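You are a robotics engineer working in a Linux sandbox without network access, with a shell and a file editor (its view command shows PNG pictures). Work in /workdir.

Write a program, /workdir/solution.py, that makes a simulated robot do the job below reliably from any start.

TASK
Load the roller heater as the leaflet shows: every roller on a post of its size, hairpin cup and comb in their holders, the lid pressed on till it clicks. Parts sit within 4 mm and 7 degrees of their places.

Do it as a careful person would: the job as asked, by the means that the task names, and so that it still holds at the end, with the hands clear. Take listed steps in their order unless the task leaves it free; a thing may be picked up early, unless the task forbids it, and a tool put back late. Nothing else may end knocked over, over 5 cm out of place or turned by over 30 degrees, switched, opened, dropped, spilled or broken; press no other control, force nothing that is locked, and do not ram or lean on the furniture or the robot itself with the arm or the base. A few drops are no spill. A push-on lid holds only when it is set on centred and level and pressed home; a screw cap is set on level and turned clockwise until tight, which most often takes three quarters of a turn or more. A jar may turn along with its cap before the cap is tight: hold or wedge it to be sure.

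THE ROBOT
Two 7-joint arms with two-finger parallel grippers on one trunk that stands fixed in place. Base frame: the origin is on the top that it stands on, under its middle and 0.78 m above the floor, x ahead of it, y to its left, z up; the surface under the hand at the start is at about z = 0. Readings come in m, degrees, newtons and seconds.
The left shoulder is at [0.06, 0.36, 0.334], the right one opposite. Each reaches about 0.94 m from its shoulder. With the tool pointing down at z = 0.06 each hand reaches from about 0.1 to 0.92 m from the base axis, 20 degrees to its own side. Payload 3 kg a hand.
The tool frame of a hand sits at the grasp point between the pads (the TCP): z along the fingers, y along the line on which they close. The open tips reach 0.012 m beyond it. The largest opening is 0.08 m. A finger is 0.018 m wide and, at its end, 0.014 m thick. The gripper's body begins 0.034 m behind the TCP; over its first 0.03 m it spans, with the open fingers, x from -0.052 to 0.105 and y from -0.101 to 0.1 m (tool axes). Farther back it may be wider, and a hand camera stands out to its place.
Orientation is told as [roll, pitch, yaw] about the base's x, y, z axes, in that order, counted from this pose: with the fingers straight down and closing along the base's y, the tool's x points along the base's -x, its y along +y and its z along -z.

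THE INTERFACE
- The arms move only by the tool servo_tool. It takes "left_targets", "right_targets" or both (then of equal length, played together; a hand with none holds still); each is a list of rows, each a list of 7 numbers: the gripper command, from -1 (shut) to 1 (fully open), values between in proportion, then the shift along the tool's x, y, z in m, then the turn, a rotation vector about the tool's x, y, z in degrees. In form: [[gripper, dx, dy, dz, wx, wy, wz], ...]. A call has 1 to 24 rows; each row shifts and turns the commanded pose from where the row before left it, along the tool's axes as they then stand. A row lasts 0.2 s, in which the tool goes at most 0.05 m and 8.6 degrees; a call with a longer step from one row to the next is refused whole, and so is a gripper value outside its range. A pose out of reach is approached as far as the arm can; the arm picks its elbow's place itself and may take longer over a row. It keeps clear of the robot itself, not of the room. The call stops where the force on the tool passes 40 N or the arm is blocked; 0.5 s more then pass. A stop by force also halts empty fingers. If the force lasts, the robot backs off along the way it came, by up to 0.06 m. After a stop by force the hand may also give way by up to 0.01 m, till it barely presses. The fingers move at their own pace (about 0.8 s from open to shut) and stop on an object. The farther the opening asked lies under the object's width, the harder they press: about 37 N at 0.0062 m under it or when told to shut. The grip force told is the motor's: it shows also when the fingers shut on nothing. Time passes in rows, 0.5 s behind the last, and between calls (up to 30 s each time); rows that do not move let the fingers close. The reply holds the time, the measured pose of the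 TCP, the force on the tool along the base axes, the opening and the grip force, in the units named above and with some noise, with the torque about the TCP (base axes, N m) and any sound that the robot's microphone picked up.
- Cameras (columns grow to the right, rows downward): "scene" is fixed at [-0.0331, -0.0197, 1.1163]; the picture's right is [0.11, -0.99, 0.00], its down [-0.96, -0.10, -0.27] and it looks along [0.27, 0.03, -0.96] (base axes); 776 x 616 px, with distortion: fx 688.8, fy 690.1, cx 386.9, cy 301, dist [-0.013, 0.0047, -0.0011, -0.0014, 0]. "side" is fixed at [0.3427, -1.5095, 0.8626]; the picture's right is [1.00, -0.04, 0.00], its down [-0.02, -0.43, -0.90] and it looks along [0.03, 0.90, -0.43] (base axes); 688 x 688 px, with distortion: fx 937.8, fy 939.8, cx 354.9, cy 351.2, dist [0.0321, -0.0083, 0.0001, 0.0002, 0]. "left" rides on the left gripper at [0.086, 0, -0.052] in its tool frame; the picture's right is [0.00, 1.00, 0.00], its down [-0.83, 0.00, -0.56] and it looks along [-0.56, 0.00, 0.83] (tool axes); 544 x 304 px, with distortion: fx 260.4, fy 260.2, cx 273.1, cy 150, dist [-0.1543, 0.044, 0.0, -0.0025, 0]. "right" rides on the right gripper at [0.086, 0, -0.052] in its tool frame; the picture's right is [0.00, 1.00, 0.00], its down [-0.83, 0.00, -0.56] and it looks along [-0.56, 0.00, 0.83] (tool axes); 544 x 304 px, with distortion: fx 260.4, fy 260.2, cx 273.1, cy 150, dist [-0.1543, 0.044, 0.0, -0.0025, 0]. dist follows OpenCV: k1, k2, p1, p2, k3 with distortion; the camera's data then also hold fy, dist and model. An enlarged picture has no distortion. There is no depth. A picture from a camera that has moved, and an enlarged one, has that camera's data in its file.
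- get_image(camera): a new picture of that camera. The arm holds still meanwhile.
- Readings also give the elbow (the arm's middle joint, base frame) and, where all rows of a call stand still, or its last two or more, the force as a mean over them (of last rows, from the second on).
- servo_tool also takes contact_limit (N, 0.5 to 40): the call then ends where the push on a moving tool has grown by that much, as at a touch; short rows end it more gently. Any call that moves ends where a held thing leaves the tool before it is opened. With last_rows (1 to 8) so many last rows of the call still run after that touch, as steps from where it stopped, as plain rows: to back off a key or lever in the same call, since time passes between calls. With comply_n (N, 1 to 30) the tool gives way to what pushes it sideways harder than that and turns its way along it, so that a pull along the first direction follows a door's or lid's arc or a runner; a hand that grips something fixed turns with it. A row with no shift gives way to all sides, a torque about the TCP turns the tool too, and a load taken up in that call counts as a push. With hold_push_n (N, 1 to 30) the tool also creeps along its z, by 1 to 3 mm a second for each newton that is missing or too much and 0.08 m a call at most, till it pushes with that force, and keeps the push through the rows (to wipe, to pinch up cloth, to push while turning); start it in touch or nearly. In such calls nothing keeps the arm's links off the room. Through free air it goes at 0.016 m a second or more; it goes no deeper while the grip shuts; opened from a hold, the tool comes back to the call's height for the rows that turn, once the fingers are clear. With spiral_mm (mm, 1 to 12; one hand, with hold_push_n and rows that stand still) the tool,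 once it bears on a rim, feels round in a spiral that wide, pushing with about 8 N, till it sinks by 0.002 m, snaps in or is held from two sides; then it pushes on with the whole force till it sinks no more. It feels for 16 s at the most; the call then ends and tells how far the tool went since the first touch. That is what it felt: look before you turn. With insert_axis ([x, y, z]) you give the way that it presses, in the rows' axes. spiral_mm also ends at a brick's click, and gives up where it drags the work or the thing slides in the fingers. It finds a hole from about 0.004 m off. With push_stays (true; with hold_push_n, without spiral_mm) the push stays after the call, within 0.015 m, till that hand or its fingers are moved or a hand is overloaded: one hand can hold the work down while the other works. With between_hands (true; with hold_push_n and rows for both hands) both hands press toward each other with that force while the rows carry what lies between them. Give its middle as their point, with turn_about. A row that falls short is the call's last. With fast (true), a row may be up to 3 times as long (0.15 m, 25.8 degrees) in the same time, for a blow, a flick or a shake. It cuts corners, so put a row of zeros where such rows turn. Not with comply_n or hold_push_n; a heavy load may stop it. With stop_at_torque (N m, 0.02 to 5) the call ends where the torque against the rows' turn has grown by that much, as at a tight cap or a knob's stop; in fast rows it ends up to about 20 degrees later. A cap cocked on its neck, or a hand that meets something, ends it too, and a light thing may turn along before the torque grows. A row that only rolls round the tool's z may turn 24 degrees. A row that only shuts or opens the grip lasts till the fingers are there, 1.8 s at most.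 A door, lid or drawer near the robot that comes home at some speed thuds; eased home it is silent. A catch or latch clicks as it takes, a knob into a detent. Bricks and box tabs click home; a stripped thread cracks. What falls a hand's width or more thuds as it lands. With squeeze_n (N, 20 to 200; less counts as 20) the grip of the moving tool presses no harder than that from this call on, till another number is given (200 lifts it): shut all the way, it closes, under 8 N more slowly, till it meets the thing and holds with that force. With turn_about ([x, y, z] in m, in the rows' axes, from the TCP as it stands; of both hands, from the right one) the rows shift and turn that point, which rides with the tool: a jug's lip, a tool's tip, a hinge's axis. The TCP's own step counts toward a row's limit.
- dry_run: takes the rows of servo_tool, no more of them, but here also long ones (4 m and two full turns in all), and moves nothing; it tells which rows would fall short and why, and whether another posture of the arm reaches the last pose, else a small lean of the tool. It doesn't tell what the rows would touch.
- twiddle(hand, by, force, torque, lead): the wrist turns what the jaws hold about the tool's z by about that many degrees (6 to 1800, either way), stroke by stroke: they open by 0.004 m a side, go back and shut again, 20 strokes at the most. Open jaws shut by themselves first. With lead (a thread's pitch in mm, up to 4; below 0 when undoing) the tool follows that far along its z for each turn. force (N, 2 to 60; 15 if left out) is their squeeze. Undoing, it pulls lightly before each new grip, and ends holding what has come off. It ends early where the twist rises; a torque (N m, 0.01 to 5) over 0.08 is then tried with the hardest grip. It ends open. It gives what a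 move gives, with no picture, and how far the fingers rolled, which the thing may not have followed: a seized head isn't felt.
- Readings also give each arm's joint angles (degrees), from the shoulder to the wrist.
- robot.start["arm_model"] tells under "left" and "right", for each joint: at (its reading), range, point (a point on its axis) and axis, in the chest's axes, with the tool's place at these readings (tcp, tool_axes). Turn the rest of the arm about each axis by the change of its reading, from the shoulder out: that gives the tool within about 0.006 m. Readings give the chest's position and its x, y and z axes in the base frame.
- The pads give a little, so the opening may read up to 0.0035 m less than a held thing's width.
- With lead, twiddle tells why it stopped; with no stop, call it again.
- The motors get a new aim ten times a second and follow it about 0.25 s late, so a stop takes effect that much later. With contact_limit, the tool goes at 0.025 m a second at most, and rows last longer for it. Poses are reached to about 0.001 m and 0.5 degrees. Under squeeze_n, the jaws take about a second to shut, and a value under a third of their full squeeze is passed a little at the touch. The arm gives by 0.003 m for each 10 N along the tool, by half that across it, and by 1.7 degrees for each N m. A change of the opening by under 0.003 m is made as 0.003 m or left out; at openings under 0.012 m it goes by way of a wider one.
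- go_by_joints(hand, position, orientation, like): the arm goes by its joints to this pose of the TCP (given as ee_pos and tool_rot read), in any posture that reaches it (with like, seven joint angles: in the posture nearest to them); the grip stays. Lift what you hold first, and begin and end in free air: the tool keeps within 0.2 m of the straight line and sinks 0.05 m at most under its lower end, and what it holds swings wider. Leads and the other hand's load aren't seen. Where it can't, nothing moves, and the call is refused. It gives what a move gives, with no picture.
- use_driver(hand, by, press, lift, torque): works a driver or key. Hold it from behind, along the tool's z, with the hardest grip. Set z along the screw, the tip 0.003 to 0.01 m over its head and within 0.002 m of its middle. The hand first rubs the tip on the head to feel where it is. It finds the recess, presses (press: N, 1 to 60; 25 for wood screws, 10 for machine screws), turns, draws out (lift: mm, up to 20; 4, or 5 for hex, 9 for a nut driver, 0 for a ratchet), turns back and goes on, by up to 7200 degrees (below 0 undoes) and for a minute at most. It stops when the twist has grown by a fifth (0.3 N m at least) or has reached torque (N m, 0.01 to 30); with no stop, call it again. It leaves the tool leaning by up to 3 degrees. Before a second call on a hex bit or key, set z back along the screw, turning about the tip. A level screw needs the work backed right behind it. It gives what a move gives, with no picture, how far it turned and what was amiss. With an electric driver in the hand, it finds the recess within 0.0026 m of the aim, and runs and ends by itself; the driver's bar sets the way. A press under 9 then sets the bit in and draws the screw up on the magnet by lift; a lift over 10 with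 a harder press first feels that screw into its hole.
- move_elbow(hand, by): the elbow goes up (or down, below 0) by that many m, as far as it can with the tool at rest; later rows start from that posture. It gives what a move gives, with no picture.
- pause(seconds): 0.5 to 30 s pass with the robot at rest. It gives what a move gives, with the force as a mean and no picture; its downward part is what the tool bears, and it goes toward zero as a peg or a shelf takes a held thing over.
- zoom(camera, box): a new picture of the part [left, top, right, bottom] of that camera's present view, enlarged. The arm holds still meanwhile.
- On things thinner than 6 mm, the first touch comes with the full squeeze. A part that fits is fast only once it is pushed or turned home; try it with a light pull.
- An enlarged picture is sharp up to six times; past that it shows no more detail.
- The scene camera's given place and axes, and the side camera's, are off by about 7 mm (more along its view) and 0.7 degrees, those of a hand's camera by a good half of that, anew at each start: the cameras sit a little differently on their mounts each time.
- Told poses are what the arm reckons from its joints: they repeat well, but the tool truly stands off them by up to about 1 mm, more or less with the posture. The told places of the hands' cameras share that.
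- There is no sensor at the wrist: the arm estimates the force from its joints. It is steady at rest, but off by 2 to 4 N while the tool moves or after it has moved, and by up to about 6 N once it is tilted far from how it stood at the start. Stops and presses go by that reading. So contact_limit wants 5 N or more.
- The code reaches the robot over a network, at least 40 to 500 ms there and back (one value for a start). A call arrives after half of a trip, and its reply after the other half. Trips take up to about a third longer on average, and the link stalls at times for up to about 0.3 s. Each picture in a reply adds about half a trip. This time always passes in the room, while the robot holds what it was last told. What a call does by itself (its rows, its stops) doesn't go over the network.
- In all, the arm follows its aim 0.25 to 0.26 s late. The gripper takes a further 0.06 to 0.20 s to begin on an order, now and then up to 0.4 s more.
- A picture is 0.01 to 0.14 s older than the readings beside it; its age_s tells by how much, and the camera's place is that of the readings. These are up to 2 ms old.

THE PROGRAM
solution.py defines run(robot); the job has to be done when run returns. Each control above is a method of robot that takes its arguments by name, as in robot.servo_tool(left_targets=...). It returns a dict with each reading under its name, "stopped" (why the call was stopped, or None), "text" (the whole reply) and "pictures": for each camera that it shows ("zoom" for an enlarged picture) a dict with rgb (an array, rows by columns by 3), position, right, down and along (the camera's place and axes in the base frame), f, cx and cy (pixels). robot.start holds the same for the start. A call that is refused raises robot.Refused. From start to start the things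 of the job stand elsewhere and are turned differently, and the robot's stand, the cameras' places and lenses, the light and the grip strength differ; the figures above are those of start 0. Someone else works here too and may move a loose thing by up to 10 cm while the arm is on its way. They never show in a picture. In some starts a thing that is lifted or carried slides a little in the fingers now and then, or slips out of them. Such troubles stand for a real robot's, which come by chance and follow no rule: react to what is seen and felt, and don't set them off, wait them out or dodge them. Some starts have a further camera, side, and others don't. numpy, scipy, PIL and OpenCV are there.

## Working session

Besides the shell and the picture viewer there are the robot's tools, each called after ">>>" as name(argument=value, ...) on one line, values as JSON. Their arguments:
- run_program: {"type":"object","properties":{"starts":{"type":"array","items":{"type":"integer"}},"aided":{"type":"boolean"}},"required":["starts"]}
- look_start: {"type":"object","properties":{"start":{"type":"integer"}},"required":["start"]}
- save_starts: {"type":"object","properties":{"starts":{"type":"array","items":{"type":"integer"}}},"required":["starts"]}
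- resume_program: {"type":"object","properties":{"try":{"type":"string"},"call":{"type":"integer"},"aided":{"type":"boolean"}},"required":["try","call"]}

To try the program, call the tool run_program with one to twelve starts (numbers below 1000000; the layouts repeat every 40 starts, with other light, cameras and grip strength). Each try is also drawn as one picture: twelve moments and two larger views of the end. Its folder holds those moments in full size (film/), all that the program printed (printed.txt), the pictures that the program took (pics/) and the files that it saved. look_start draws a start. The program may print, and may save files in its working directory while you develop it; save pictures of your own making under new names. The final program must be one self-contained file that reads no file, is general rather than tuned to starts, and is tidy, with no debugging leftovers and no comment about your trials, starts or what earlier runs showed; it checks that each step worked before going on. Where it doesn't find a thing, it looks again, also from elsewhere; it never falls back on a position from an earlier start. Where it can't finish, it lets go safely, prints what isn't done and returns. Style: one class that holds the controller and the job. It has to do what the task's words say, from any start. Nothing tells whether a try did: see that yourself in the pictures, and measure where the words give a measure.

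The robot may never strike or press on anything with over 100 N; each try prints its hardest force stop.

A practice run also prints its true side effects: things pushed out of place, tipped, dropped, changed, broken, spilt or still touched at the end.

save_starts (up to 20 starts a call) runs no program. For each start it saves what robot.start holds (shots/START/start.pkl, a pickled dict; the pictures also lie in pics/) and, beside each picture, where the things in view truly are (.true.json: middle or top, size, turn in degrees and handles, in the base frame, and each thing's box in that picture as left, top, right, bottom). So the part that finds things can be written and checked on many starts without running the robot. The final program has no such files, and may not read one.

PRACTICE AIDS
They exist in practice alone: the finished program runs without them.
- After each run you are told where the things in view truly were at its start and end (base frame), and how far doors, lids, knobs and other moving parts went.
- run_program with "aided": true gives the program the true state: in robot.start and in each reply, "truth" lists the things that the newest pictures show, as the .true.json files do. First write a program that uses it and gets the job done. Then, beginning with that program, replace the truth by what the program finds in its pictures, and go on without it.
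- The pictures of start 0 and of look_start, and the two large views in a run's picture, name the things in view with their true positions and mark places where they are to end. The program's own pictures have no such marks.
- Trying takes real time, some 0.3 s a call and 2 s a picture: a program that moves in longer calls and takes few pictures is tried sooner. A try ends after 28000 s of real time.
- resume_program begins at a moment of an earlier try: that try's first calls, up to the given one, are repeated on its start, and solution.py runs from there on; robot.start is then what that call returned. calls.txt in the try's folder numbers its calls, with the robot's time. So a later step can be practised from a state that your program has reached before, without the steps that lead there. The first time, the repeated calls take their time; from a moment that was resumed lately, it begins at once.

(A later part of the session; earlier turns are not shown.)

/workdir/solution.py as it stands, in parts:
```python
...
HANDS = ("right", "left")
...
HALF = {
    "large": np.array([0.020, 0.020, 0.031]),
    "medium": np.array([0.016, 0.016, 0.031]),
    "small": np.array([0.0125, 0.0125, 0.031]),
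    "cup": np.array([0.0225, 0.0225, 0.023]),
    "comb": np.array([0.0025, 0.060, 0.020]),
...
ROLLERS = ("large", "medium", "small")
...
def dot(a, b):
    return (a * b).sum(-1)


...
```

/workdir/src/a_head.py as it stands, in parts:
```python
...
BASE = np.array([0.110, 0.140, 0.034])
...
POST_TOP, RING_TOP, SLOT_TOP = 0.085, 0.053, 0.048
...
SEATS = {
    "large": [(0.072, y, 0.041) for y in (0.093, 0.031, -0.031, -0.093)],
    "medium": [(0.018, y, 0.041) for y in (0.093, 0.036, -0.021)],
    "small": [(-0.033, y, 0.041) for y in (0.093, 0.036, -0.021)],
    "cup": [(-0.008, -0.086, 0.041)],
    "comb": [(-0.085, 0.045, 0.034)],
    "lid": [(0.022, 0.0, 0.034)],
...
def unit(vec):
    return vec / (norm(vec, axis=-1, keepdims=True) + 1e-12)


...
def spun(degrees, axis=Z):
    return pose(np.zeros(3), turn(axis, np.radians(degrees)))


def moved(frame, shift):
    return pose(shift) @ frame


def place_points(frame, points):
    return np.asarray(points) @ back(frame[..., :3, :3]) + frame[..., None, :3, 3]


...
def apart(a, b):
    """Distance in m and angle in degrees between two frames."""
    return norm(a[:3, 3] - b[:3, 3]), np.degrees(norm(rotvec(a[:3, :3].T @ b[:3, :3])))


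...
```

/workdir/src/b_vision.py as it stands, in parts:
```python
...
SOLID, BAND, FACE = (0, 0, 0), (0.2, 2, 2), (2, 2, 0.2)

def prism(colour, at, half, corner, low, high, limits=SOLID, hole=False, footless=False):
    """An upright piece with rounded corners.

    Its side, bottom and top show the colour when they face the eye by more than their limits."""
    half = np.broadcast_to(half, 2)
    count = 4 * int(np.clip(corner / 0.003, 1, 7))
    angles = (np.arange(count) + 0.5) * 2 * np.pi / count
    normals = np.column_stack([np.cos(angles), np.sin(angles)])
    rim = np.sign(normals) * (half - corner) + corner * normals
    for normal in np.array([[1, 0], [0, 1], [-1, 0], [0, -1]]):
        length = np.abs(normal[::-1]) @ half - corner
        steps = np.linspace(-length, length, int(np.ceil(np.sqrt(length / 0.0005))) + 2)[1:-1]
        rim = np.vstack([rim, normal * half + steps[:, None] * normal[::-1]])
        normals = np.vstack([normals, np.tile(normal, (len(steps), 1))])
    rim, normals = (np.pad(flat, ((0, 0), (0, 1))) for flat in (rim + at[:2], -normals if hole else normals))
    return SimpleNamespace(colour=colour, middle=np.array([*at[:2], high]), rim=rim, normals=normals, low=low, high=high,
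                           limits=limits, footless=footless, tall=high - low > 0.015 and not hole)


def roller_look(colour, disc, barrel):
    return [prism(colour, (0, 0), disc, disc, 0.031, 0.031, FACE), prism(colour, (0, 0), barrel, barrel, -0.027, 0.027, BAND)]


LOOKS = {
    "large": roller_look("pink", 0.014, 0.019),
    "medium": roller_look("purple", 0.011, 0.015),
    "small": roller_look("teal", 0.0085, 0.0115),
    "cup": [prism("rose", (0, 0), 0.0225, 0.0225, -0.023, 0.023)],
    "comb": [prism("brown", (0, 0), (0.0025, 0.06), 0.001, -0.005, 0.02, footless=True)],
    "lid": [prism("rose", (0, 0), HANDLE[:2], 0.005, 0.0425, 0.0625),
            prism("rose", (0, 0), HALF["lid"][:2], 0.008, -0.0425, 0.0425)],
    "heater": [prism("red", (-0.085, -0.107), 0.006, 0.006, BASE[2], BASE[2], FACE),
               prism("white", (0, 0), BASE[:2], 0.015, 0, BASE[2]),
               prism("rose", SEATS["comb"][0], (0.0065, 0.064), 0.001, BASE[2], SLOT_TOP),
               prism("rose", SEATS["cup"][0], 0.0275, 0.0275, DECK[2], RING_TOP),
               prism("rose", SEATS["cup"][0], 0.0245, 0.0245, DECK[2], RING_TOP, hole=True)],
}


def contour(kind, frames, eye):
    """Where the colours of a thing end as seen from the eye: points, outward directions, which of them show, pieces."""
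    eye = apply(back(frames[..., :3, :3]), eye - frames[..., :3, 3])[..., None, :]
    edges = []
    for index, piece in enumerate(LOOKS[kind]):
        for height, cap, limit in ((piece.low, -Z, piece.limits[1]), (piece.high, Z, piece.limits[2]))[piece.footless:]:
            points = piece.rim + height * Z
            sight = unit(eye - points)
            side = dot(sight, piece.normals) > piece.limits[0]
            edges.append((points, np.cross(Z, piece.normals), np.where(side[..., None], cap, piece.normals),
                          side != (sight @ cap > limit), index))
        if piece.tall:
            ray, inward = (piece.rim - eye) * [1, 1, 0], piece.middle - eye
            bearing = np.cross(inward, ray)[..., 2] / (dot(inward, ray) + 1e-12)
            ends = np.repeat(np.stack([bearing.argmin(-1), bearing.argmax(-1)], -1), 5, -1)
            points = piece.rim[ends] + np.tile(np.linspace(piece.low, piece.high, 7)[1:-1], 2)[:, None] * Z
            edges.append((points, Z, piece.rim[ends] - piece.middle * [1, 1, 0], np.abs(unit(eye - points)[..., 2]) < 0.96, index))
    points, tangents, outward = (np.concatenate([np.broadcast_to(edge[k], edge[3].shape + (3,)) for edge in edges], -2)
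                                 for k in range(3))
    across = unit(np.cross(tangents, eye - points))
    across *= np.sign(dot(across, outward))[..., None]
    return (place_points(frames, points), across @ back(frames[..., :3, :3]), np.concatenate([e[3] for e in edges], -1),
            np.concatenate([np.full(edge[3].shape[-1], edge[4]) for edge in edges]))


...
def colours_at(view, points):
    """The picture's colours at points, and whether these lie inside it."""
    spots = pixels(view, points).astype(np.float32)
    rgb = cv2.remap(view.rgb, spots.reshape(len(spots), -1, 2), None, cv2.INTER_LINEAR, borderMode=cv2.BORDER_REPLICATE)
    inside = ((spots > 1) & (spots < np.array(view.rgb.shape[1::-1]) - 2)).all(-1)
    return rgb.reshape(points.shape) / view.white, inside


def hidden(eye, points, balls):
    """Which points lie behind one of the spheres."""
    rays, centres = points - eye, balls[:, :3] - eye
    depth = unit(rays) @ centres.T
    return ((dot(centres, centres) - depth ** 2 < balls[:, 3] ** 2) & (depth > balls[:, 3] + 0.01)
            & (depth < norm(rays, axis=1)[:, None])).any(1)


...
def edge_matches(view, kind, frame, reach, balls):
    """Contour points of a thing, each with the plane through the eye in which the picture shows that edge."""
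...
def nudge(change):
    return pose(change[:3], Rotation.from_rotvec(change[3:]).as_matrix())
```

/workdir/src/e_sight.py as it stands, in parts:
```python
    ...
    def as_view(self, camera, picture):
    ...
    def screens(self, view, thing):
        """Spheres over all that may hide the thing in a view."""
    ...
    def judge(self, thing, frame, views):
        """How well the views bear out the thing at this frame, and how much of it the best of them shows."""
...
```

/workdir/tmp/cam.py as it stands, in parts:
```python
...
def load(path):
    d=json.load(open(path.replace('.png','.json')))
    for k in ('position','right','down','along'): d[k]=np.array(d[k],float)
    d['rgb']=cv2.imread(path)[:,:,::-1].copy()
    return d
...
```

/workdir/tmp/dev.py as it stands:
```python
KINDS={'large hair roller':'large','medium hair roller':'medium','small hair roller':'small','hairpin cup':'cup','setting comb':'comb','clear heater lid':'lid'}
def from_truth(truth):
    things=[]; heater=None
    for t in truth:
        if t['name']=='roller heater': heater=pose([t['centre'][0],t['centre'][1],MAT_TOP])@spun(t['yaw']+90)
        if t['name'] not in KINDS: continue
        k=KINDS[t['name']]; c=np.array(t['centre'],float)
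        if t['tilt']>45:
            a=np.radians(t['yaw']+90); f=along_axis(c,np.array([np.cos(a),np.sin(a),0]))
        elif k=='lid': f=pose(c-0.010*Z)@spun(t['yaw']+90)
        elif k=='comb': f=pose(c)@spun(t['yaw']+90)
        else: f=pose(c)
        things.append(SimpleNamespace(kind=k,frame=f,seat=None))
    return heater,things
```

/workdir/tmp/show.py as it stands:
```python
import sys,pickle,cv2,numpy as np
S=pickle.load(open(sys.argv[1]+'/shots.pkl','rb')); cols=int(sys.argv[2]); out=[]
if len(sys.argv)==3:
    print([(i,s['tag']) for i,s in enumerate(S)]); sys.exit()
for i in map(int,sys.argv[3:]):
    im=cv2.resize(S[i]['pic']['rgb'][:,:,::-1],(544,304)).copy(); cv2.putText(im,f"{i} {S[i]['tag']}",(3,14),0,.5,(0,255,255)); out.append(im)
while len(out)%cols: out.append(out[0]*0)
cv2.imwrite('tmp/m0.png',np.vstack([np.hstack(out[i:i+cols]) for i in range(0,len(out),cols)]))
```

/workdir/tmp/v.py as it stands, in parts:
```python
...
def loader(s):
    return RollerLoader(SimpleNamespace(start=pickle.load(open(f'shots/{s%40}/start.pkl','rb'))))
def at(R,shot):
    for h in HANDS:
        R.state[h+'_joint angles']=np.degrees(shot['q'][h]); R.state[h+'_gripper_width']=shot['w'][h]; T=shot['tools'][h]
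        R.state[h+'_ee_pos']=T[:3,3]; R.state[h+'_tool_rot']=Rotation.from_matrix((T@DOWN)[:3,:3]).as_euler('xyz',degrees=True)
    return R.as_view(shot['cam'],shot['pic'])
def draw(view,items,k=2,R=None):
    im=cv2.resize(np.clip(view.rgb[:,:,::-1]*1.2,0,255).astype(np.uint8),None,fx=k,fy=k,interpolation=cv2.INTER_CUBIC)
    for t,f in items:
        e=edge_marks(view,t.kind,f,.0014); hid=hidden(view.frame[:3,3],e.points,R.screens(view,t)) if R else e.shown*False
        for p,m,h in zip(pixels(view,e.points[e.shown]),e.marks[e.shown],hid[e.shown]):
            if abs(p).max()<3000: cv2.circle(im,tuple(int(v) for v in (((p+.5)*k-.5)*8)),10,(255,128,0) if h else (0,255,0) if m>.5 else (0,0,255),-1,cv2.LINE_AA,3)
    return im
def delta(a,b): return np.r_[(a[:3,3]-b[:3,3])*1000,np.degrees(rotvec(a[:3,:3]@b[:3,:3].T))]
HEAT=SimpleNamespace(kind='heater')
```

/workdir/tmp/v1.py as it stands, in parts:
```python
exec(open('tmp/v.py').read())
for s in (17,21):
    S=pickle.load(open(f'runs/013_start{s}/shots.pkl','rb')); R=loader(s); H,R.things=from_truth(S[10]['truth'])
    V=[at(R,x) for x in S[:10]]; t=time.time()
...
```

View /workdir/tmp/m0.png

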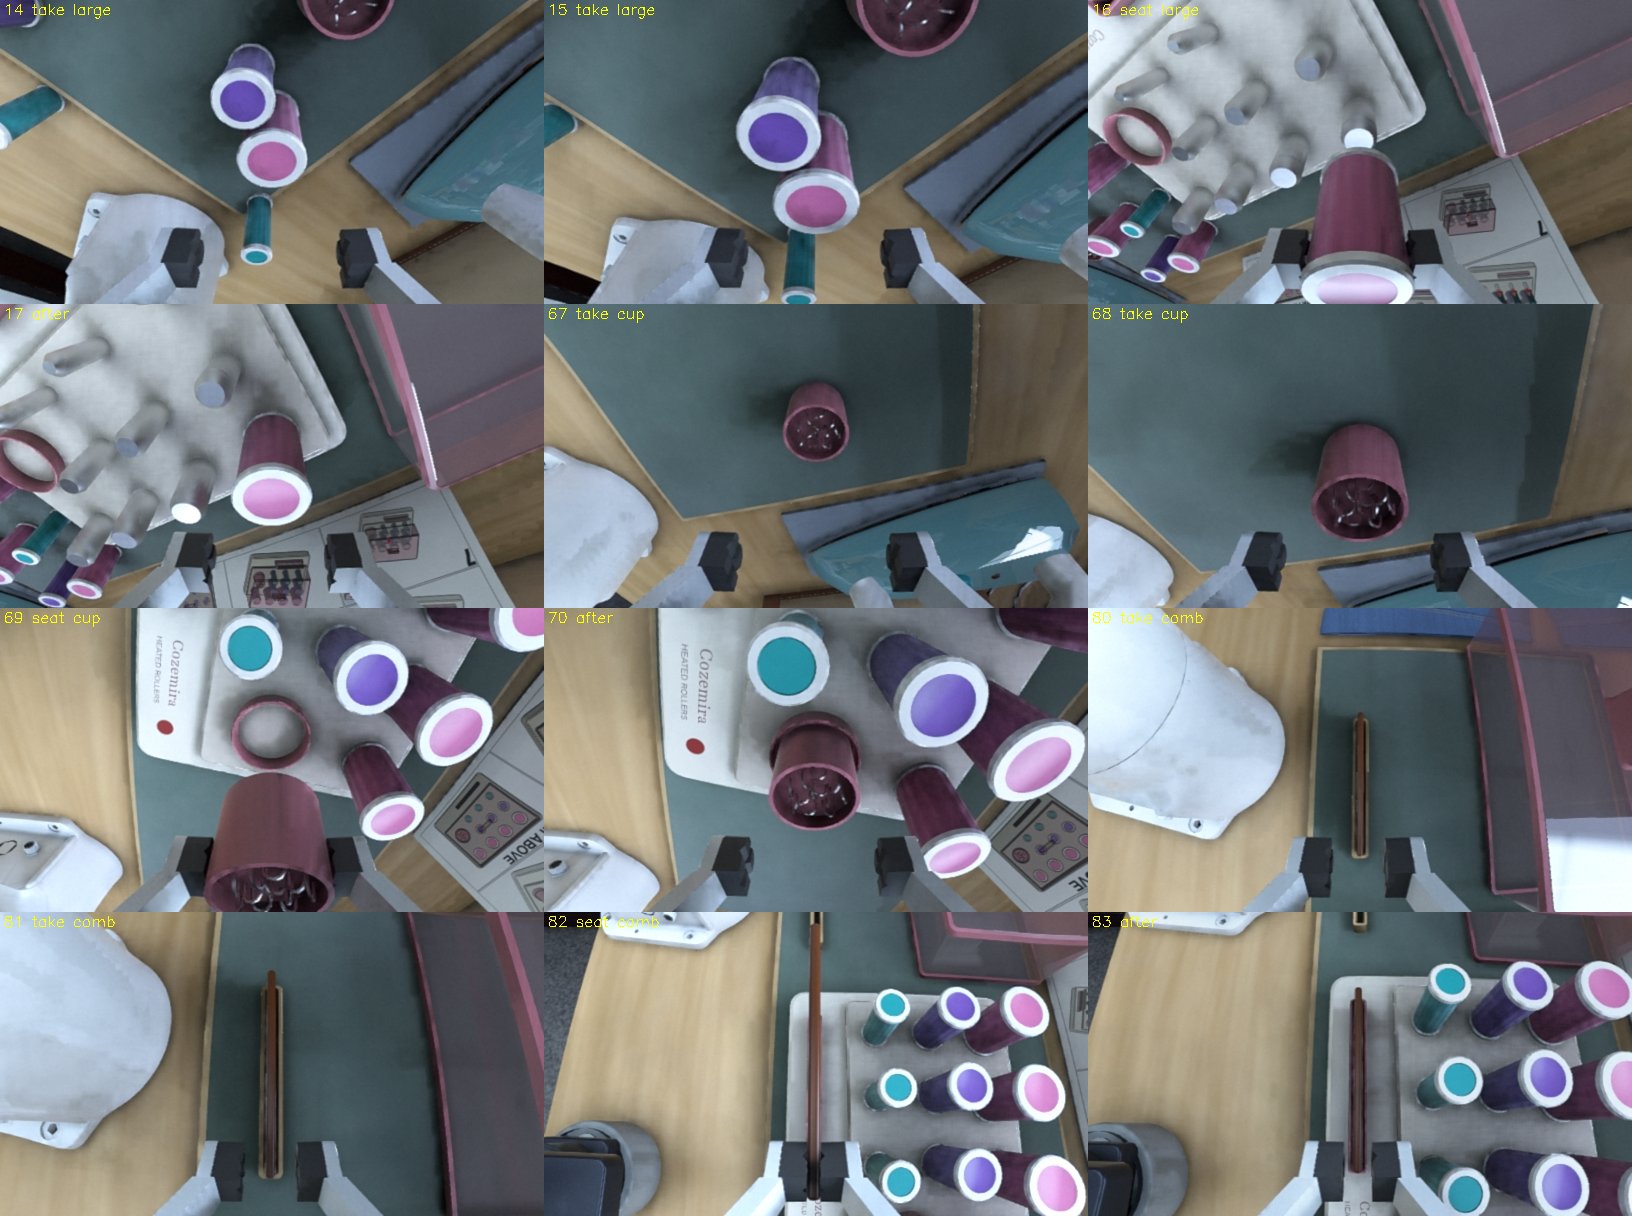

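```bash
cd /workdir && cat > tmp/v2.py <<'E'
exec(open('tmp/v.py').read())
# colour, ax, ay, hx, hy, corner(None=round), low, high, limits, hole, footless
P={'large':[['pink',0,0,.014,.014,None,.031,.031,FACE,0,0],['pink',0,0,.019,.019,None,-.027,.027,BAND,0,0]],
'medium':[['purple',0,0,.011,.011,None,.031,.031,FACE,0,0],['purple',0,0,.015,.015,None,-.027,.027,BAND,0,0]],
'small':[['teal',0,0,.0085,.0085,None,.031,.031,FACE,0,0],['teal',0,0,.0115,.0115,None,-.027,.027,BAND,0,0]],
'cup':[['rose',0,0,.0225,.0225,None,-.023,.023,SOLID,0,0]],
'lid':[['rose',0,0,.007,.030,.005,.0425,.0625,SOLID,0,0],['rose',0,0,.083,.131,.008,-.0425,.0425,SOLID,0,0]],
'heater':[['red',-.085,-.107,.006,.006,None,.034,.034,FACE,0,0],['white',0,0,.11,.14,.015,0,.034,SOLID,0,0],['rose',-.085,.045,.0065,.064,.001,.034,.048,SOLID,0,0],['rose',-.008,-.086,.0275,.0275,None,.041,.053,SOLID,0,0],['rose',-.008,-.086,.0245,.0245,None,.041,.053,SOLID,1,0]]}
def build():
    for k,L in P.items():
        LOOKS[k]=[prism(c,(ax,ay),(hx,hy),hx if cr is None else cr,lo,hi,li,bool(ho),bool(fo)) for c,ax,ay,hx,hy,cr,lo,hi,li,ho,fo in L]
    LOOKS['heater'][1].tall=False
idx={}; n=0
for k,L in P.items():
    for i in range(len(L)): idx[k,i]=n; n+=6
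runs=[]
for s in (17,21):
    S=pickle.load(open(f'runs/013_start{s}/shots.pkl','rb')); R=loader(s); H,_=from_truth(S[10]['truth']); V=[]
    for j,x in enumerate(S):
        if x['tag']=='seat lid': break
        if x['cam']=='scene': continue
        v=at(R,x); v.T=[t for t in from_truth(x['truth'])[1]]; v.held=[x['tools'][h]@g for h,(k,g) in x['loads'].items()]; v.j=j; V.append(v)
    runs.append(SimpleNamespace(R=R,H=H,H0=H,V=V,at=n,tot=np.zeros(15))); n+=15
for it,width in enumerate((.008,.004,.003,.002,.002,.002)):
    build(); A=[];B=[];W=[];G=[]
    for r in runs:
        for v in r.V:
            v.frame=v.told@r.R.mounts[v.camera]; r.R.things=v.T
            for t in v.T+[SimpleNamespace(kind='heater',frame=r.H)]:
                if t.kind not in P or any(apart(f,t.frame)[0]<.02 for f in v.held) or apart(t.frame,v.frame)[0]>.42: continue
                pts,nr,pc=edge_matches(v,t.kind,t.frame,width,r.R.screens(v,t))
                if not len(pts): continue
                rays=pts-v.frame[:3,3]; rot=v.frame[:3,:3]; a=np.zeros((len(pts),n)); o=r.at+6*HANDS.index(v.camera)
                a[:,o:o+3]=-nr@rot; a[:,o+3:o+6]=-np.cross(rays,nr)@rot
                if t.kind=='heater': a[:,r.at+12:r.at+14]=nr[:,:2]; a[:,r.at+14]=np.cross(pts-t.frame[:3,3],nr)[:,2]
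                loc=place_points(inv(t.frame),pts); ln=nr@t.frame[:3,:3]
                for m in range(len(pts)):
                    p=P[t.kind][pc[m]]; o=idx[t.kind,pc[m]]; d=loc[m,:2]-p[1:3]
                    if t.kind=='heater' and pc[m]!=1: a[m,o:o+2]=ln[m,:2]
                    if p[5] is None: a[m,o+2]=unit(d)@ln[m,:2]
                    else: a[m,o+2:o+4]=np.sign(d)*ln[m,:2]*(np.abs(d)>np.array(p[3:5])-p[5]-1e-6)
                    if p[6]==p[7]: a[m,o+5]=ln[m,2]
                    elif abs(loc[m,2]-p[6])<1e-6: a[m,o+4]=ln[m,2]
                    elif abs(loc[m,2]-p[7])<1e-6: a[m,o+5]=ln[m,2]
                    G.append((t.kind,pc[m]))
                A.append(a); B.append(dot(nr,rays)); W.append(.0003+norm(rays,axis=1)/260)
    A,B,W=map(np.concatenate,(A,B,W)); pri=np.full(n,1/.002**2 if it else 1e12); rhs=np.zeros(n)
    for r in runs: pri[r.at:r.at+12]=1/.01**2; pri[r.at+12:r.at+15]=1/np.array([.0003,.0003,.005])**2; rhs[r.at:r.at+15]=pri[r.at:r.at+15]*r.tot
    x=np.zeros(n)
    for sc in np.geomspace(width,width/3,6):
        w=1/(1+((B+A@x)/sc)**2)**2/W**2; x=-np.linalg.solve(A.T*w@A+np.diag(pri),A.T*w@B+rhs)
    for r in runs:
        c=x[r.at:r.at+15]; r.tot+=c
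        for i,h in enumerate(HANDS): r.R.mounts[h]=r.R.mounts[h]@nudge(c[6*i:6*i+6])
        r.H=moved(r.H@spun(np.degrees(c[14])),[c[12],c[13],0])
    for (k,i),o in idx.items():
        p=P[k][i]; c=x[o:o+6]; flat=p[6]==p[7]; p[1]+=c[0];p[2]+=c[1];p[3]+=c[2];p[4]+=c[2] if p[5] is None else c[3];p[6]+=c[5] if flat else c[4];p[7]+=c[5]
res=B+A@x
for (k,i) in idx:
    p=P[k][i]; m=np.array([g==(k,i) for g in G]); print(k,i,np.array([*p[1:5],p[6],p[7]])*1000,m.sum(),'mad %.2f'%(1000*np.median(abs(res[m]))))
for r in runs: print(delta(r.H,r.H0),{h:delta(r.R.mounts[h],np.eye(4)) for h in HANDS})
pickle.dump([(r.H,r.R.mounts) for r in runs],open('tmp/cal.pkl','wb'))
E
OMP_NUM_THREADS=1 python tmp/v2.py
```

```text
large 0 [ 0.    0.   13.73 13.73 31.34 31.34] 2319 mad 0.20
large 1 [  0.     0.    18.8   18.8  -25.    26.09] 3931 mad 0.32
medium 0 [ 0.    0.   10.9  10.9  31.29 31.29] 1241 mad 0.24
medium 1 [  0.     0.    14.79  14.79 -24.98  25.8 ] 2063 mad 0.34
small 0 [ 0.    0.    8.25  8.25 31.15 31.15] 842 mad 0.27
small 1 [  0.     0.    11.15  11.15 -24.89  25.47] 1972 mad 0.39
cup 0 [  0.     0.    22.43  22.43 -20.7   22.82] 1082 mad 0.20
lid 0 [ 0.    0.    7.06 30.61 38.03 56.41] 290 mad 0.61
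lid 1 [  0.     0.    82.45 131.33 -41.54  35.43] 1010 mad 0.49
heater 0 [ -86.08 -107.14    5.9     5.9    34.37   34.37] 177 mad 0.19
heater 1 [  0.     0.   110.05 139.99   7.96  31.46] 3064 mad 0.23
heater 2 [-85.92  45.07   6.31  63.96  34.55  47.96] 1484 mad 0.32
heater 3 [ -8.09 -86.01  27.28  27.28  41.59  52.91] 1634 mad 0.22
heater 4 [ -8.09 -86.06  24.23  24.23  41.44  51.67] 1609 mad 0.25
[ 0.25 -0.08  0.    0.    0.    0.01] {'right': array([-2.62,  1.15,  5.9 , -0.01,  0.23, -0.01]), 'left': array([-3.56,  2.08,  2.44, -0.04, -0.26, -0.26])}
[ 0.57 -0.19  0.    0.    0.   -0.1 ] {'right': array([ 2.5 , -0.78, -3.54,  0.01,  0.18,  0.28]), 'left': array([ 1.1 , -0.74, -2.37, -0.12, -0.09, -0.13])}
```

```bash
cd /workdir && python tmp/show.py runs/013_start21 3 75 76 88 89 90 91 11 12 13
```

```text
(no output)
```

View /workdir/tmp/m0.png

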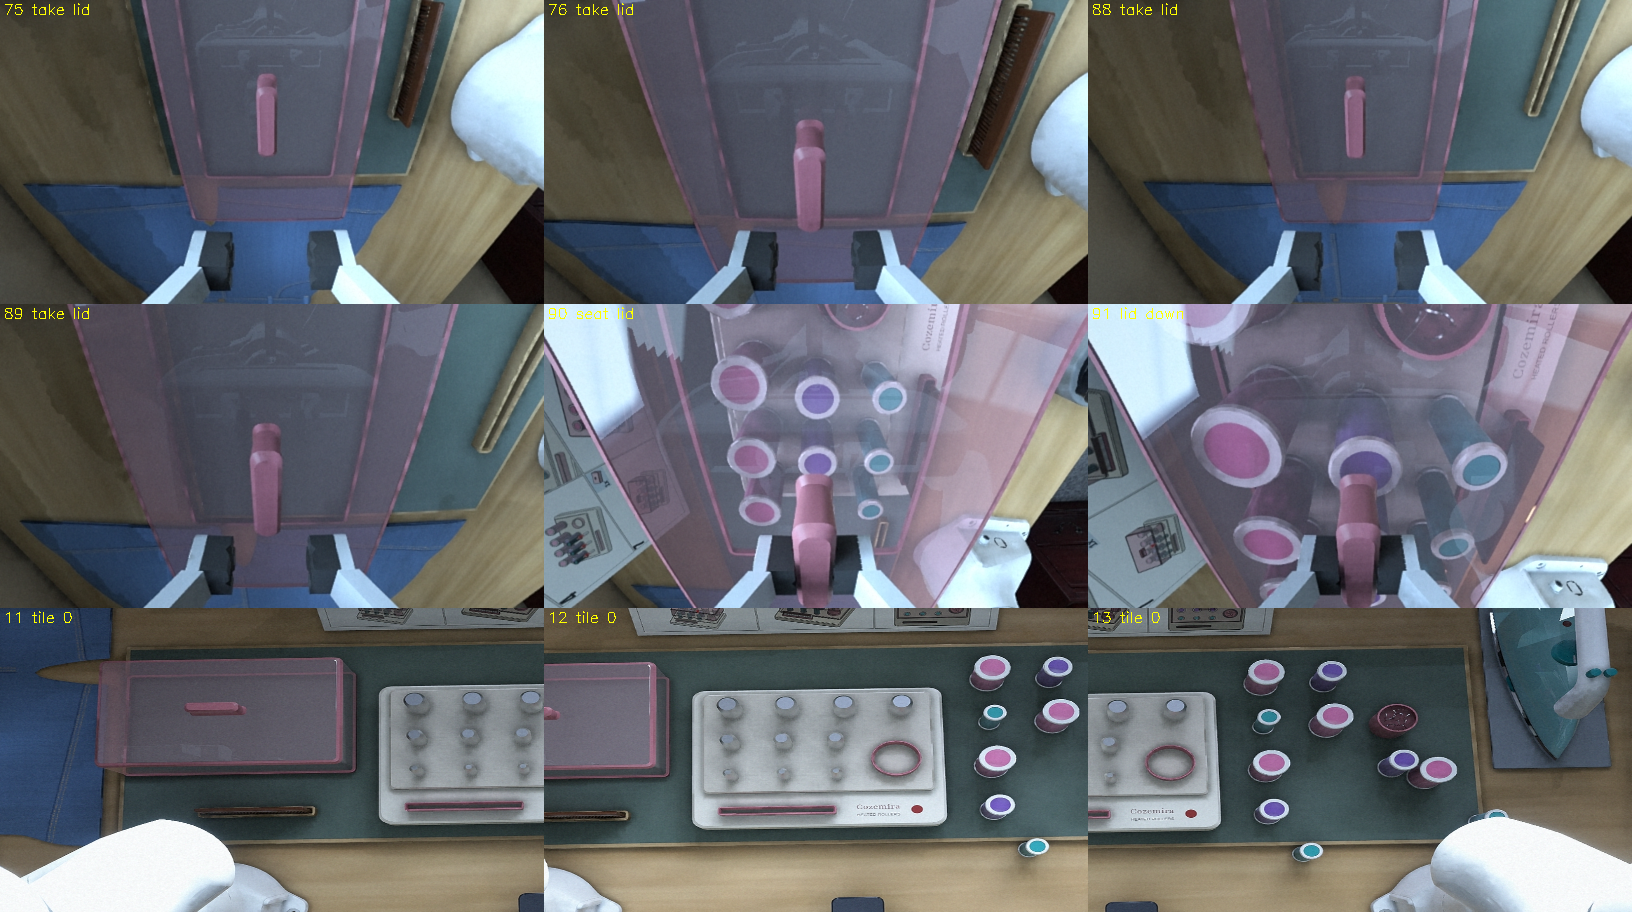

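```bash
cd /workdir && grep -h "SEATED" runs/01[0-3]*/log.txt | sort | uniq -c | head -20
python - <<'E'
import re
p='/workdir/src/b_vision.py'; s=open(p).read()
a=s.index('def prism('); b=s.index('def contour(')
s=s[:a]+'''def prism(colour, at, half, corner, low, high, limits=SOLID, hole=False, footless=False):
    """An upright piece with rounded corners.

    Its side, bottom and top show the colour when they face the eye by more than their limits."""
    half = np.broadcast_to(half, 2)
    count = 4 * int(np.clip(corner / 0.003, 1, 7))
    angles = (np.arange(count) + 0.5) * 2 * np.pi / count
    normals = np.column_stack([np.cos(angles), np.sin(angles)])
    rim = np.sign(normals) * (half - corner) + corner * normals
    for normal in np.array([[1, 0], [0, 1], [-1, 0], [0, -1]]):
        length = np.abs(normal[::-1]) @ half - corner
        steps = np.linspace(-length, length, int(np.ceil(np.sqrt(length / 0.0005))) + 2)[1:-1]
        rim = np.vstack([rim, normal * half + steps[:, None] * normal[::-1]])
        normals = np.vstack([normals, np.tile(normal, (len(steps), 1))])
    rim, normals = (np.pad(flat, ((0, 0), (0, 1))) for flat in (rim + at[:2], -normals if hole else normals))
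    return SimpleNamespace(colour=colour, middle=np.array([*at[:2], high]), rim=rim, normals=normals, low=low, high=high,
                           limits=limits, footless=footless, tall=high - low > 0.03)


def roller_look(colour, disc, barrel):
    return [prism(colour, (0, 0), disc, disc, 0.0313, 0.0313, FACE),
            prism(colour, (0, 0), barrel, barrel, -0.025, 0.0255, BAND)]


LOOKS = {
    "large": roller_look("pink", 0.0137, 0.0188),
    "medium": roller_look("purple", 0.0109, 0.0148),
    "small": roller_look("teal", 0.0083, 0.0112),
    "cup": [prism("rose", (0, 0), 0.0224, 0.0224, -0.021, 0.0228)],
    "comb": [prism("brown", (0, 0), (0.0025, 0.06), 0.001, -0.005, 0.02, footless=True)],
    "lid": [prism("rose", (0, 0), (0.007, 0.0305), 0.005, 0.038, 0.057),
            prism("rose", (0, 0), (0.0825, 0.131), 0.008, -0.0415, 0.0355)],
    "heater": [prism("red", (-0.086, -0.107), 0.0059, 0.0059, 0.0344, 0.0344, FACE),
               prism("white", (0, 0), BASE[:2], 0.015, 0.008, 0.0315),
               prism("rose", SEATS["comb"][0], (0.0063, 0.064), 0.001, 0.0345, SLOT_TOP),
               prism("rose", SEATS["cup"][0], 0.0273, 0.0273, 0.0415, RING_TOP),
               prism("rose", SEATS["cup"][0], 0.0242, 0.0242, 0.0415, 0.0517, hole=True)],
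}


'''+s[b:]
s=s.replace('''            edges.append((points, Z, piece.rim[ends] - piece.middle * [1, 1, 0], np.abs(unit(eye - points)[..., 2]) < 0.96, index))''','''            beside = (dot(ray, piece.normals) < 0).any(-1, keepdims=True) & (np.abs(unit(eye - points)[..., 2]) < 0.96)
            edges.append((points, Z, piece.rim[ends] - piece.middle * [1, 1, 0], beside, index))''')
open(p,'w').write(s)
E
sed -i 's/"comb": \[(-0.085, 0.045, 0.034)\]/"comb": [(-0.086, 0.045, 0.034)]/' src/a_head.py
cat > tmp/v3.py <<'E'
exec(open('tmp/v.py').read())
s=21; S=pickle.load(open(f'runs/013_start{s}/shots.pkl','rb')); R=loader(s); H,R.mounts=pickle.load(open('tmp/cal.pkl','rb'))[1]
out=[]
for j in map(int,sys.argv[1:]):
    v=at(R,S[j]); R.things=from_truth(S[j]['truth'])[1]
    out.append(cv2.resize(draw(v,[(t,t.frame) for t in R.things]+[(HEAT,H)],2,R)[:608],(1088,608))[:,150:950])
cv2.imwrite('tmp/m0.png',np.vstack([np.hstack(out[i:i+2]) for i in range(0,len(out),2)]))
E
python tmp/v3.py 75 76 80 81 90 82
```

```text
      1   SEATED comb 0 [ 0.  0. -0.]
      5   SEATED cup 0 [-0.  0.  0.]
      9   SEATED cup 0 [0. 0. 0.]
```

View /workdir/tmp/m0.png

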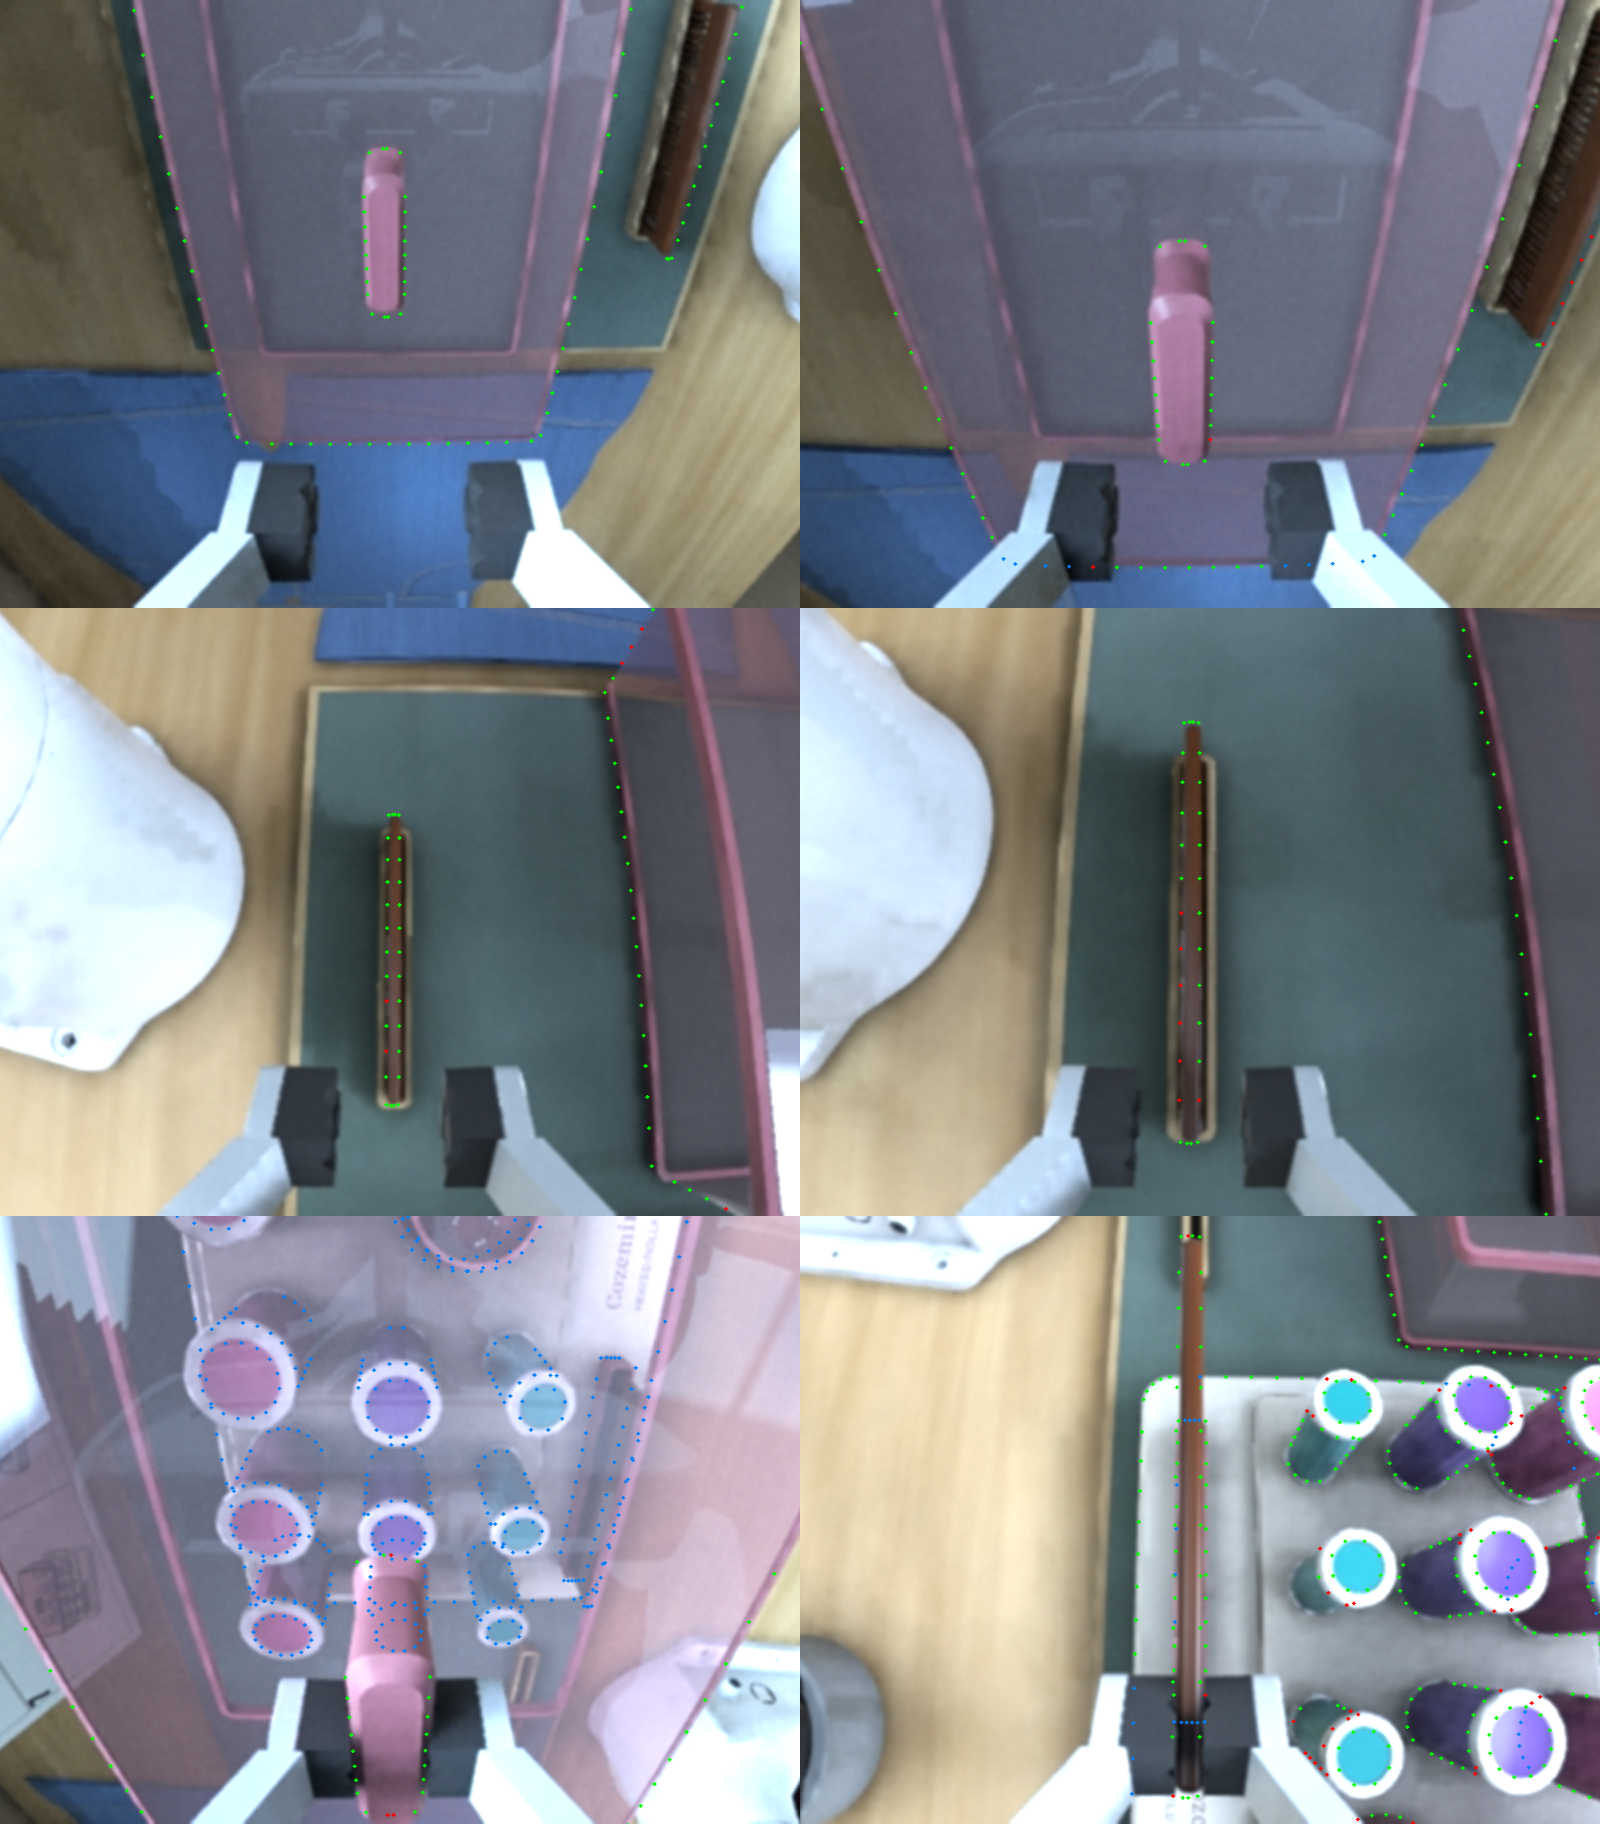

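```bash
cd /workdir && sed -i 's/prism("brown", (0, 0), (0.0025, 0.06), 0.001, -0.005, 0.02, footless=True)/prism("brown", (0, 0), (0.0023, 0.0597), 0.001, -0.005, 0.019, footless=True)/' src/b_vision.py && cat > tmp/v4.py <<'E'
exec(open('tmp/v.py').read())
from collections import defaultdict
D=defaultdict(list); Wh=[]
def hs(rgb):
    r,g,b=np.log(np.asarray(rgb)+6); return np.degrees(np.arctan2(b-g,r-g)),np.hypot(r-g,b-g),np.mean(rgb)
for s in range(40):
    R=loader(s); R.heater,R.things=from_truth(json.load(open(f'shots/{s}/pics/000_scene.true.json'))['things']); H=R.heater
    v=R.as_view('scene',R.state['pictures']['scene'])
    for reach in (.03,.008): R.fit(HEAT,H,[v],np.full(6,1e-4),reach,cameras=['scene'])
    def col(p):
        p=np.array(p); k=~hidden(v.frame[:3,3],p,v.robot); c,i=colours_at(v,p[None]); k&=i[0]
        return np.median(c[0][k],0) if k.any() else None
    w=col(place_points(H,[(x,y,.034) for x in (-.103,-.068) for y in np.linspace(-.12,.12,9)])); Wh.append([s,*hs(w),R.judge(HEAT,H,[v])[0],v.focus[0],*v.rgb.shape[:2]]); v.white=w/w.mean()
    def add(n,p):
        c=col(p)
        if c is not None: D[n].append(hs(c))
    add('dot',place_points(H,[(-.086,-.107,.034)])); add('mat',place_points(H,[(.14,y,0) for y in (-.1,0,.1)])); add('table',place_points(H,[(-.16,y,0) for y in (-.1,0,.1)]))
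    for t in R.things:
        if t.kind in ROLLERS:
            f=R.fit(t,t.frame,[v],np.array([.004,.004,1e-4,1e-4,1e-4,1e-4]),.005)
            if f[2,2]>.7: add(t.kind+' disc',place_points(f,[(0,0,.031)]))
            else: add(t.kind+' barrel',place_points(f,[(0,0,z) for z in (-.01,0,.01)])+HALF[t.kind][0]*Z)
        if t.kind=='cup': add('cup',place_points(t.frame,[(.02*np.cos(a),.02*np.sin(a),.022) for a in range(7)]))
        if t.kind=='comb': add('comb',place_points(t.frame,[(0,y,.016) for y in np.linspace(-.05,.05,9)]))
        if t.kind=='lid': add('handle',place_points(t.frame,[(0,y,.058) for y in (-.01,0,.01)])); add('lid',place_points(t.frame,[(x,y,.035) for x in (-.04,.04) for y in (-.07,0,.07)]))
print(np.array(Wh))
for k,d in sorted(D.items()):
    d=np.array(d); d[:,0]=(d[:,0]+110)%360-110; print(k,len(d),*[np.percentile(d[:,i],[0,5,50,95,100]) for i in range(3)])
E
OMP_NUM_THREADS=1 python tmp/v4.py; grep -h -B3 "Setback" runs/01[0-3]*/log.txt | grep -E "TAKE|Setback" | cut -c1-120 | head -30
```

```text
[[   0.    114.76    0.03  196.56    0.81  688.8   616.    776.  ]
 [   1.   -109.81    0.02  182.      0.99  823.3   616.    776.  ]
 [   2.    151.25    0.02  189.37    0.96  792.    616.    776.  ]
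 [   3.    -63.18    0.03  157.51    0.97  823.3   616.    776.  ]
 [   4.    -24.6     0.05  160.54    0.98  823.3   616.    776.  ]
 [   5.    140.84    0.18  180.29    0.71  574.    616.    776.  ]
 [   6.    -33.12    0.06  143.2     0.82  717.7   616.    776.  ]
 [   7.    -12.58    0.04  165.2     0.86  762.4   616.    776.  ]
 [   8.    167.88    0.02  182.13    0.91  802.1   616.    776.  ]
 [   9.    133.58    0.02  177.08    0.89  779.5   616.    776.  ]
 [  10.    155.91    0.01  171.98    0.79  665.5   616.    776.  ]
 [  11.    -37.12    0.01  124.23    0.98  815.5   616.    776.  ]
 [  12.    -64.19    0.04  159.57    0.93  757.1   616.    776.  ]
 [  13.    -60.54    0.01  126.65    0.77  661.5   616.    776.  ]
 [  14.    -65.55    0.06  150.87    0.93  763.6   616.    776.  ]
 [  15.    165.88    0.05  144.57    0.96  823.3   616.    776.  ]
 [  16.    129.35    0.09  131.45    0.94  800.2   616.    776.  ]
 [  17.    -23.39    0.04  169.74    0.51  538.4   616.    776.  ]
 [  18.    -56.5     0.02  134.48    0.86  727.2   616.    776.  ]
 [  19.     88.37    0.02  229.7     0.85  703.3   616.    776.  ]
 [  20.    172.99    0.03  164.36    0.74  823.3   616.    776.  ]
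 [  21.    151.21    0.05  147.66    0.9   717.3   616.    776.  ]
 [  22.    164.53    0.01  184.43    0.98  823.3   616.    776.  ]
 [  23.    110.38    0.06  189.1     0.98  792.4   616.    776.  ]
 [  24.    164.49    0.04  128.6     0.67  599.3   616.    776.  ]
 [  25.     97.77    0.04  145.27    0.69  823.3   616.    776.  ]
 [  26.    -30.89    0.07  138.72    0.41  467.7   616.    776.  ]
 [  27.    -73.91    0.03  160.08    0.74  823.3   616.    776.  ]
 [  28.    -35.22    0.03  155.27    0.93  765.5   616.    776.  ]
 [  29.    110.61    0.01  202.39    0.84  685.2   616.    776.  ]
 [  30.    167.38    0.03  165.47    0.86  722.6   616.    776.  ]
 [  31.    122.24    0.06  136.35    0.79  617.9   616.    776.  ]
 [  32.    157.57    0.06  133.41    0.97  808.8   616.    776.  ]
 [  33.    175.86    0.04  163.16    0.81  823.3   616.    776.  ]
 [  34.    148.54    0.08  168.62    0.88  719.    616.    776.  ]
 [  35.    125.13    0.02  172.34    0.96  823.3   616.    776.  ]
 [  36.    -73.92    0.04  148.05    0.82  689.4   616.    776.  ]
 [  37.    163.08    0.02  156.21    0.7   823.3   616.    776.  ]
 [  38.     67.85    0.03  167.44    0.94  823.3   616.    776.  ]
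 [  39.    167.2     0.02  147.3     0.82  682.3   616.    776.  ]]
comb 40 [-40.76 -38.78 -31.11 -23.68 -19.8 ] [0.27 0.32 0.38 0.47 0.52] [24.72 25.53 35.42 44.57 49.03]
cup 40 [16.86 18.46 21.67 25.4  26.07] [0.27 0.29 0.36 0.43 0.46] [ 51.74  54.24  76.68 101.75 106.73]
dot 40 [-2.06 -0.44  1.35  3.17  4.58] [0.75 0.79 0.84 0.91 0.94] [ 56.87  59.73  76.97  93.2  109.96]
handle 30 [13.88 15.67 19.18 20.75 22.11] [0.25 0.44 0.46 0.48 0.49] [ 73.91  75.85  97.48 122.46 133.12]
large barrel 9 [34.21 34.28 35.02 35.58 35.81] [0.62 0.62 0.63 0.66 0.67] [114.22 122.85 147.1  161.35 168.49]
large disc 151 [31.07 33.62 35.09 35.95 37.18] [0.52 0.57 0.61 0.66 0.7 ] [ 84.89 110.38 140.36 181.09 202.32]
lid 39 [24.11 28.26 40.65 48.62 49.57] [0.07 0.08 0.12 0.16 0.2 ] [ 43.25  50.85  74.19 100.91 120.72]
mat 40 [177.15 179.01 185.56 191.6  192.14] [0.16 0.16 0.17 0.19 0.21] [41.79 46.89 61.   79.08 87.75]
medium barrel 28 [66.47 68.68 69.84 71.17 71.54] [0.68 0.69 0.71 0.73 0.73] [ 73.58  78.27 101.84 128.58 131.5 ]
medium disc 92 [66.23 68.79 70.7  72.82 74.25] [0.55 0.6  0.68 0.74 0.77] [ 78.57  83.02 107.58 135.71 163.97]
small barrel 17 [174.5  174.6  175.28 176.16 176.42] [0.9  0.94 1.01 1.06 1.07] [ 76.82  81.17 104.21 129.99 146.02]
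small disc 102 [173.23 173.49 174.88 176.03 177.63] [0.71 0.8  0.95 1.09 1.19] [ 73.78  84.35 110.95 142.4  154.69]
table 40 [-62.19 -61.89 -58.41 -48.58 -37.23] [0.19 0.23 0.28 0.3  0.31] [ 72.97  91.89 116.69 145.05 170.03]
TAKE comb [0.26  0.37  0.029] right 5.678135409565211 0.008712879734319234 
Setback: go_by_joints was refused: it found no way there; nothing moved
TAKE comb [0.26  0.37  0.029] right 5.678135409565211 0.008712879734319234 
Setback: go_by_joints was refused: it found no way there; nothing moved
TAKE comb [0.26  0.37  0.029] right 6.101629708015008 0.008712879734319234 
Setback: go_by_joints was refused: it found no way there; nothing moved
TAKE comb [0.26  0.37  0.029] right 6.655491145293959 0.008712879734319234 
Setback: go_by_joints was refused: it found no way there; nothing moved
TAKE comb [0.26  0.37  0.029] right 6.101629708015008 0.008712879734319234 
Setback: go_by_joints was refused: it found no way there; nothing moved
TAKE comb [0.26  0.37  0.029] right 5.678135409565211 0.008712879734319234 
Setback: go_by_joints was refused: it found no way there; nothing moved
TAKE comb [0.26  0.37  0.029] right 7.637260743771957 0.00823374310417022 
Setback: go_by_joints was refused: it found no way there; nothing moved
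TAKE comb [0.26  0.37  0.029] right 8.140077215430445 0.00823374310417022 
Setback: go_by_joints was refused: it found no way there; nothing moved
TAKE comb [0.21  0.32  0.029] right 11.325409200722197 0.018999999999999982 
Setback: go_by_joints was refused: it found no way there; nothing moved
TAKE comb [0.21  0.32  0.029] right 11.325409200722197 0.018999999999999982 
Setback: go_by_joints was refused: it found no way there; nothing moved
Setback: the lid did not click
Setback: the lid did not click
Setback: the lid did not click
Setback: the lid did not click
Setback: the lid did not click
Setback: the lid did not click
Setback: the lid did not click
Setback: the lid did not click
```

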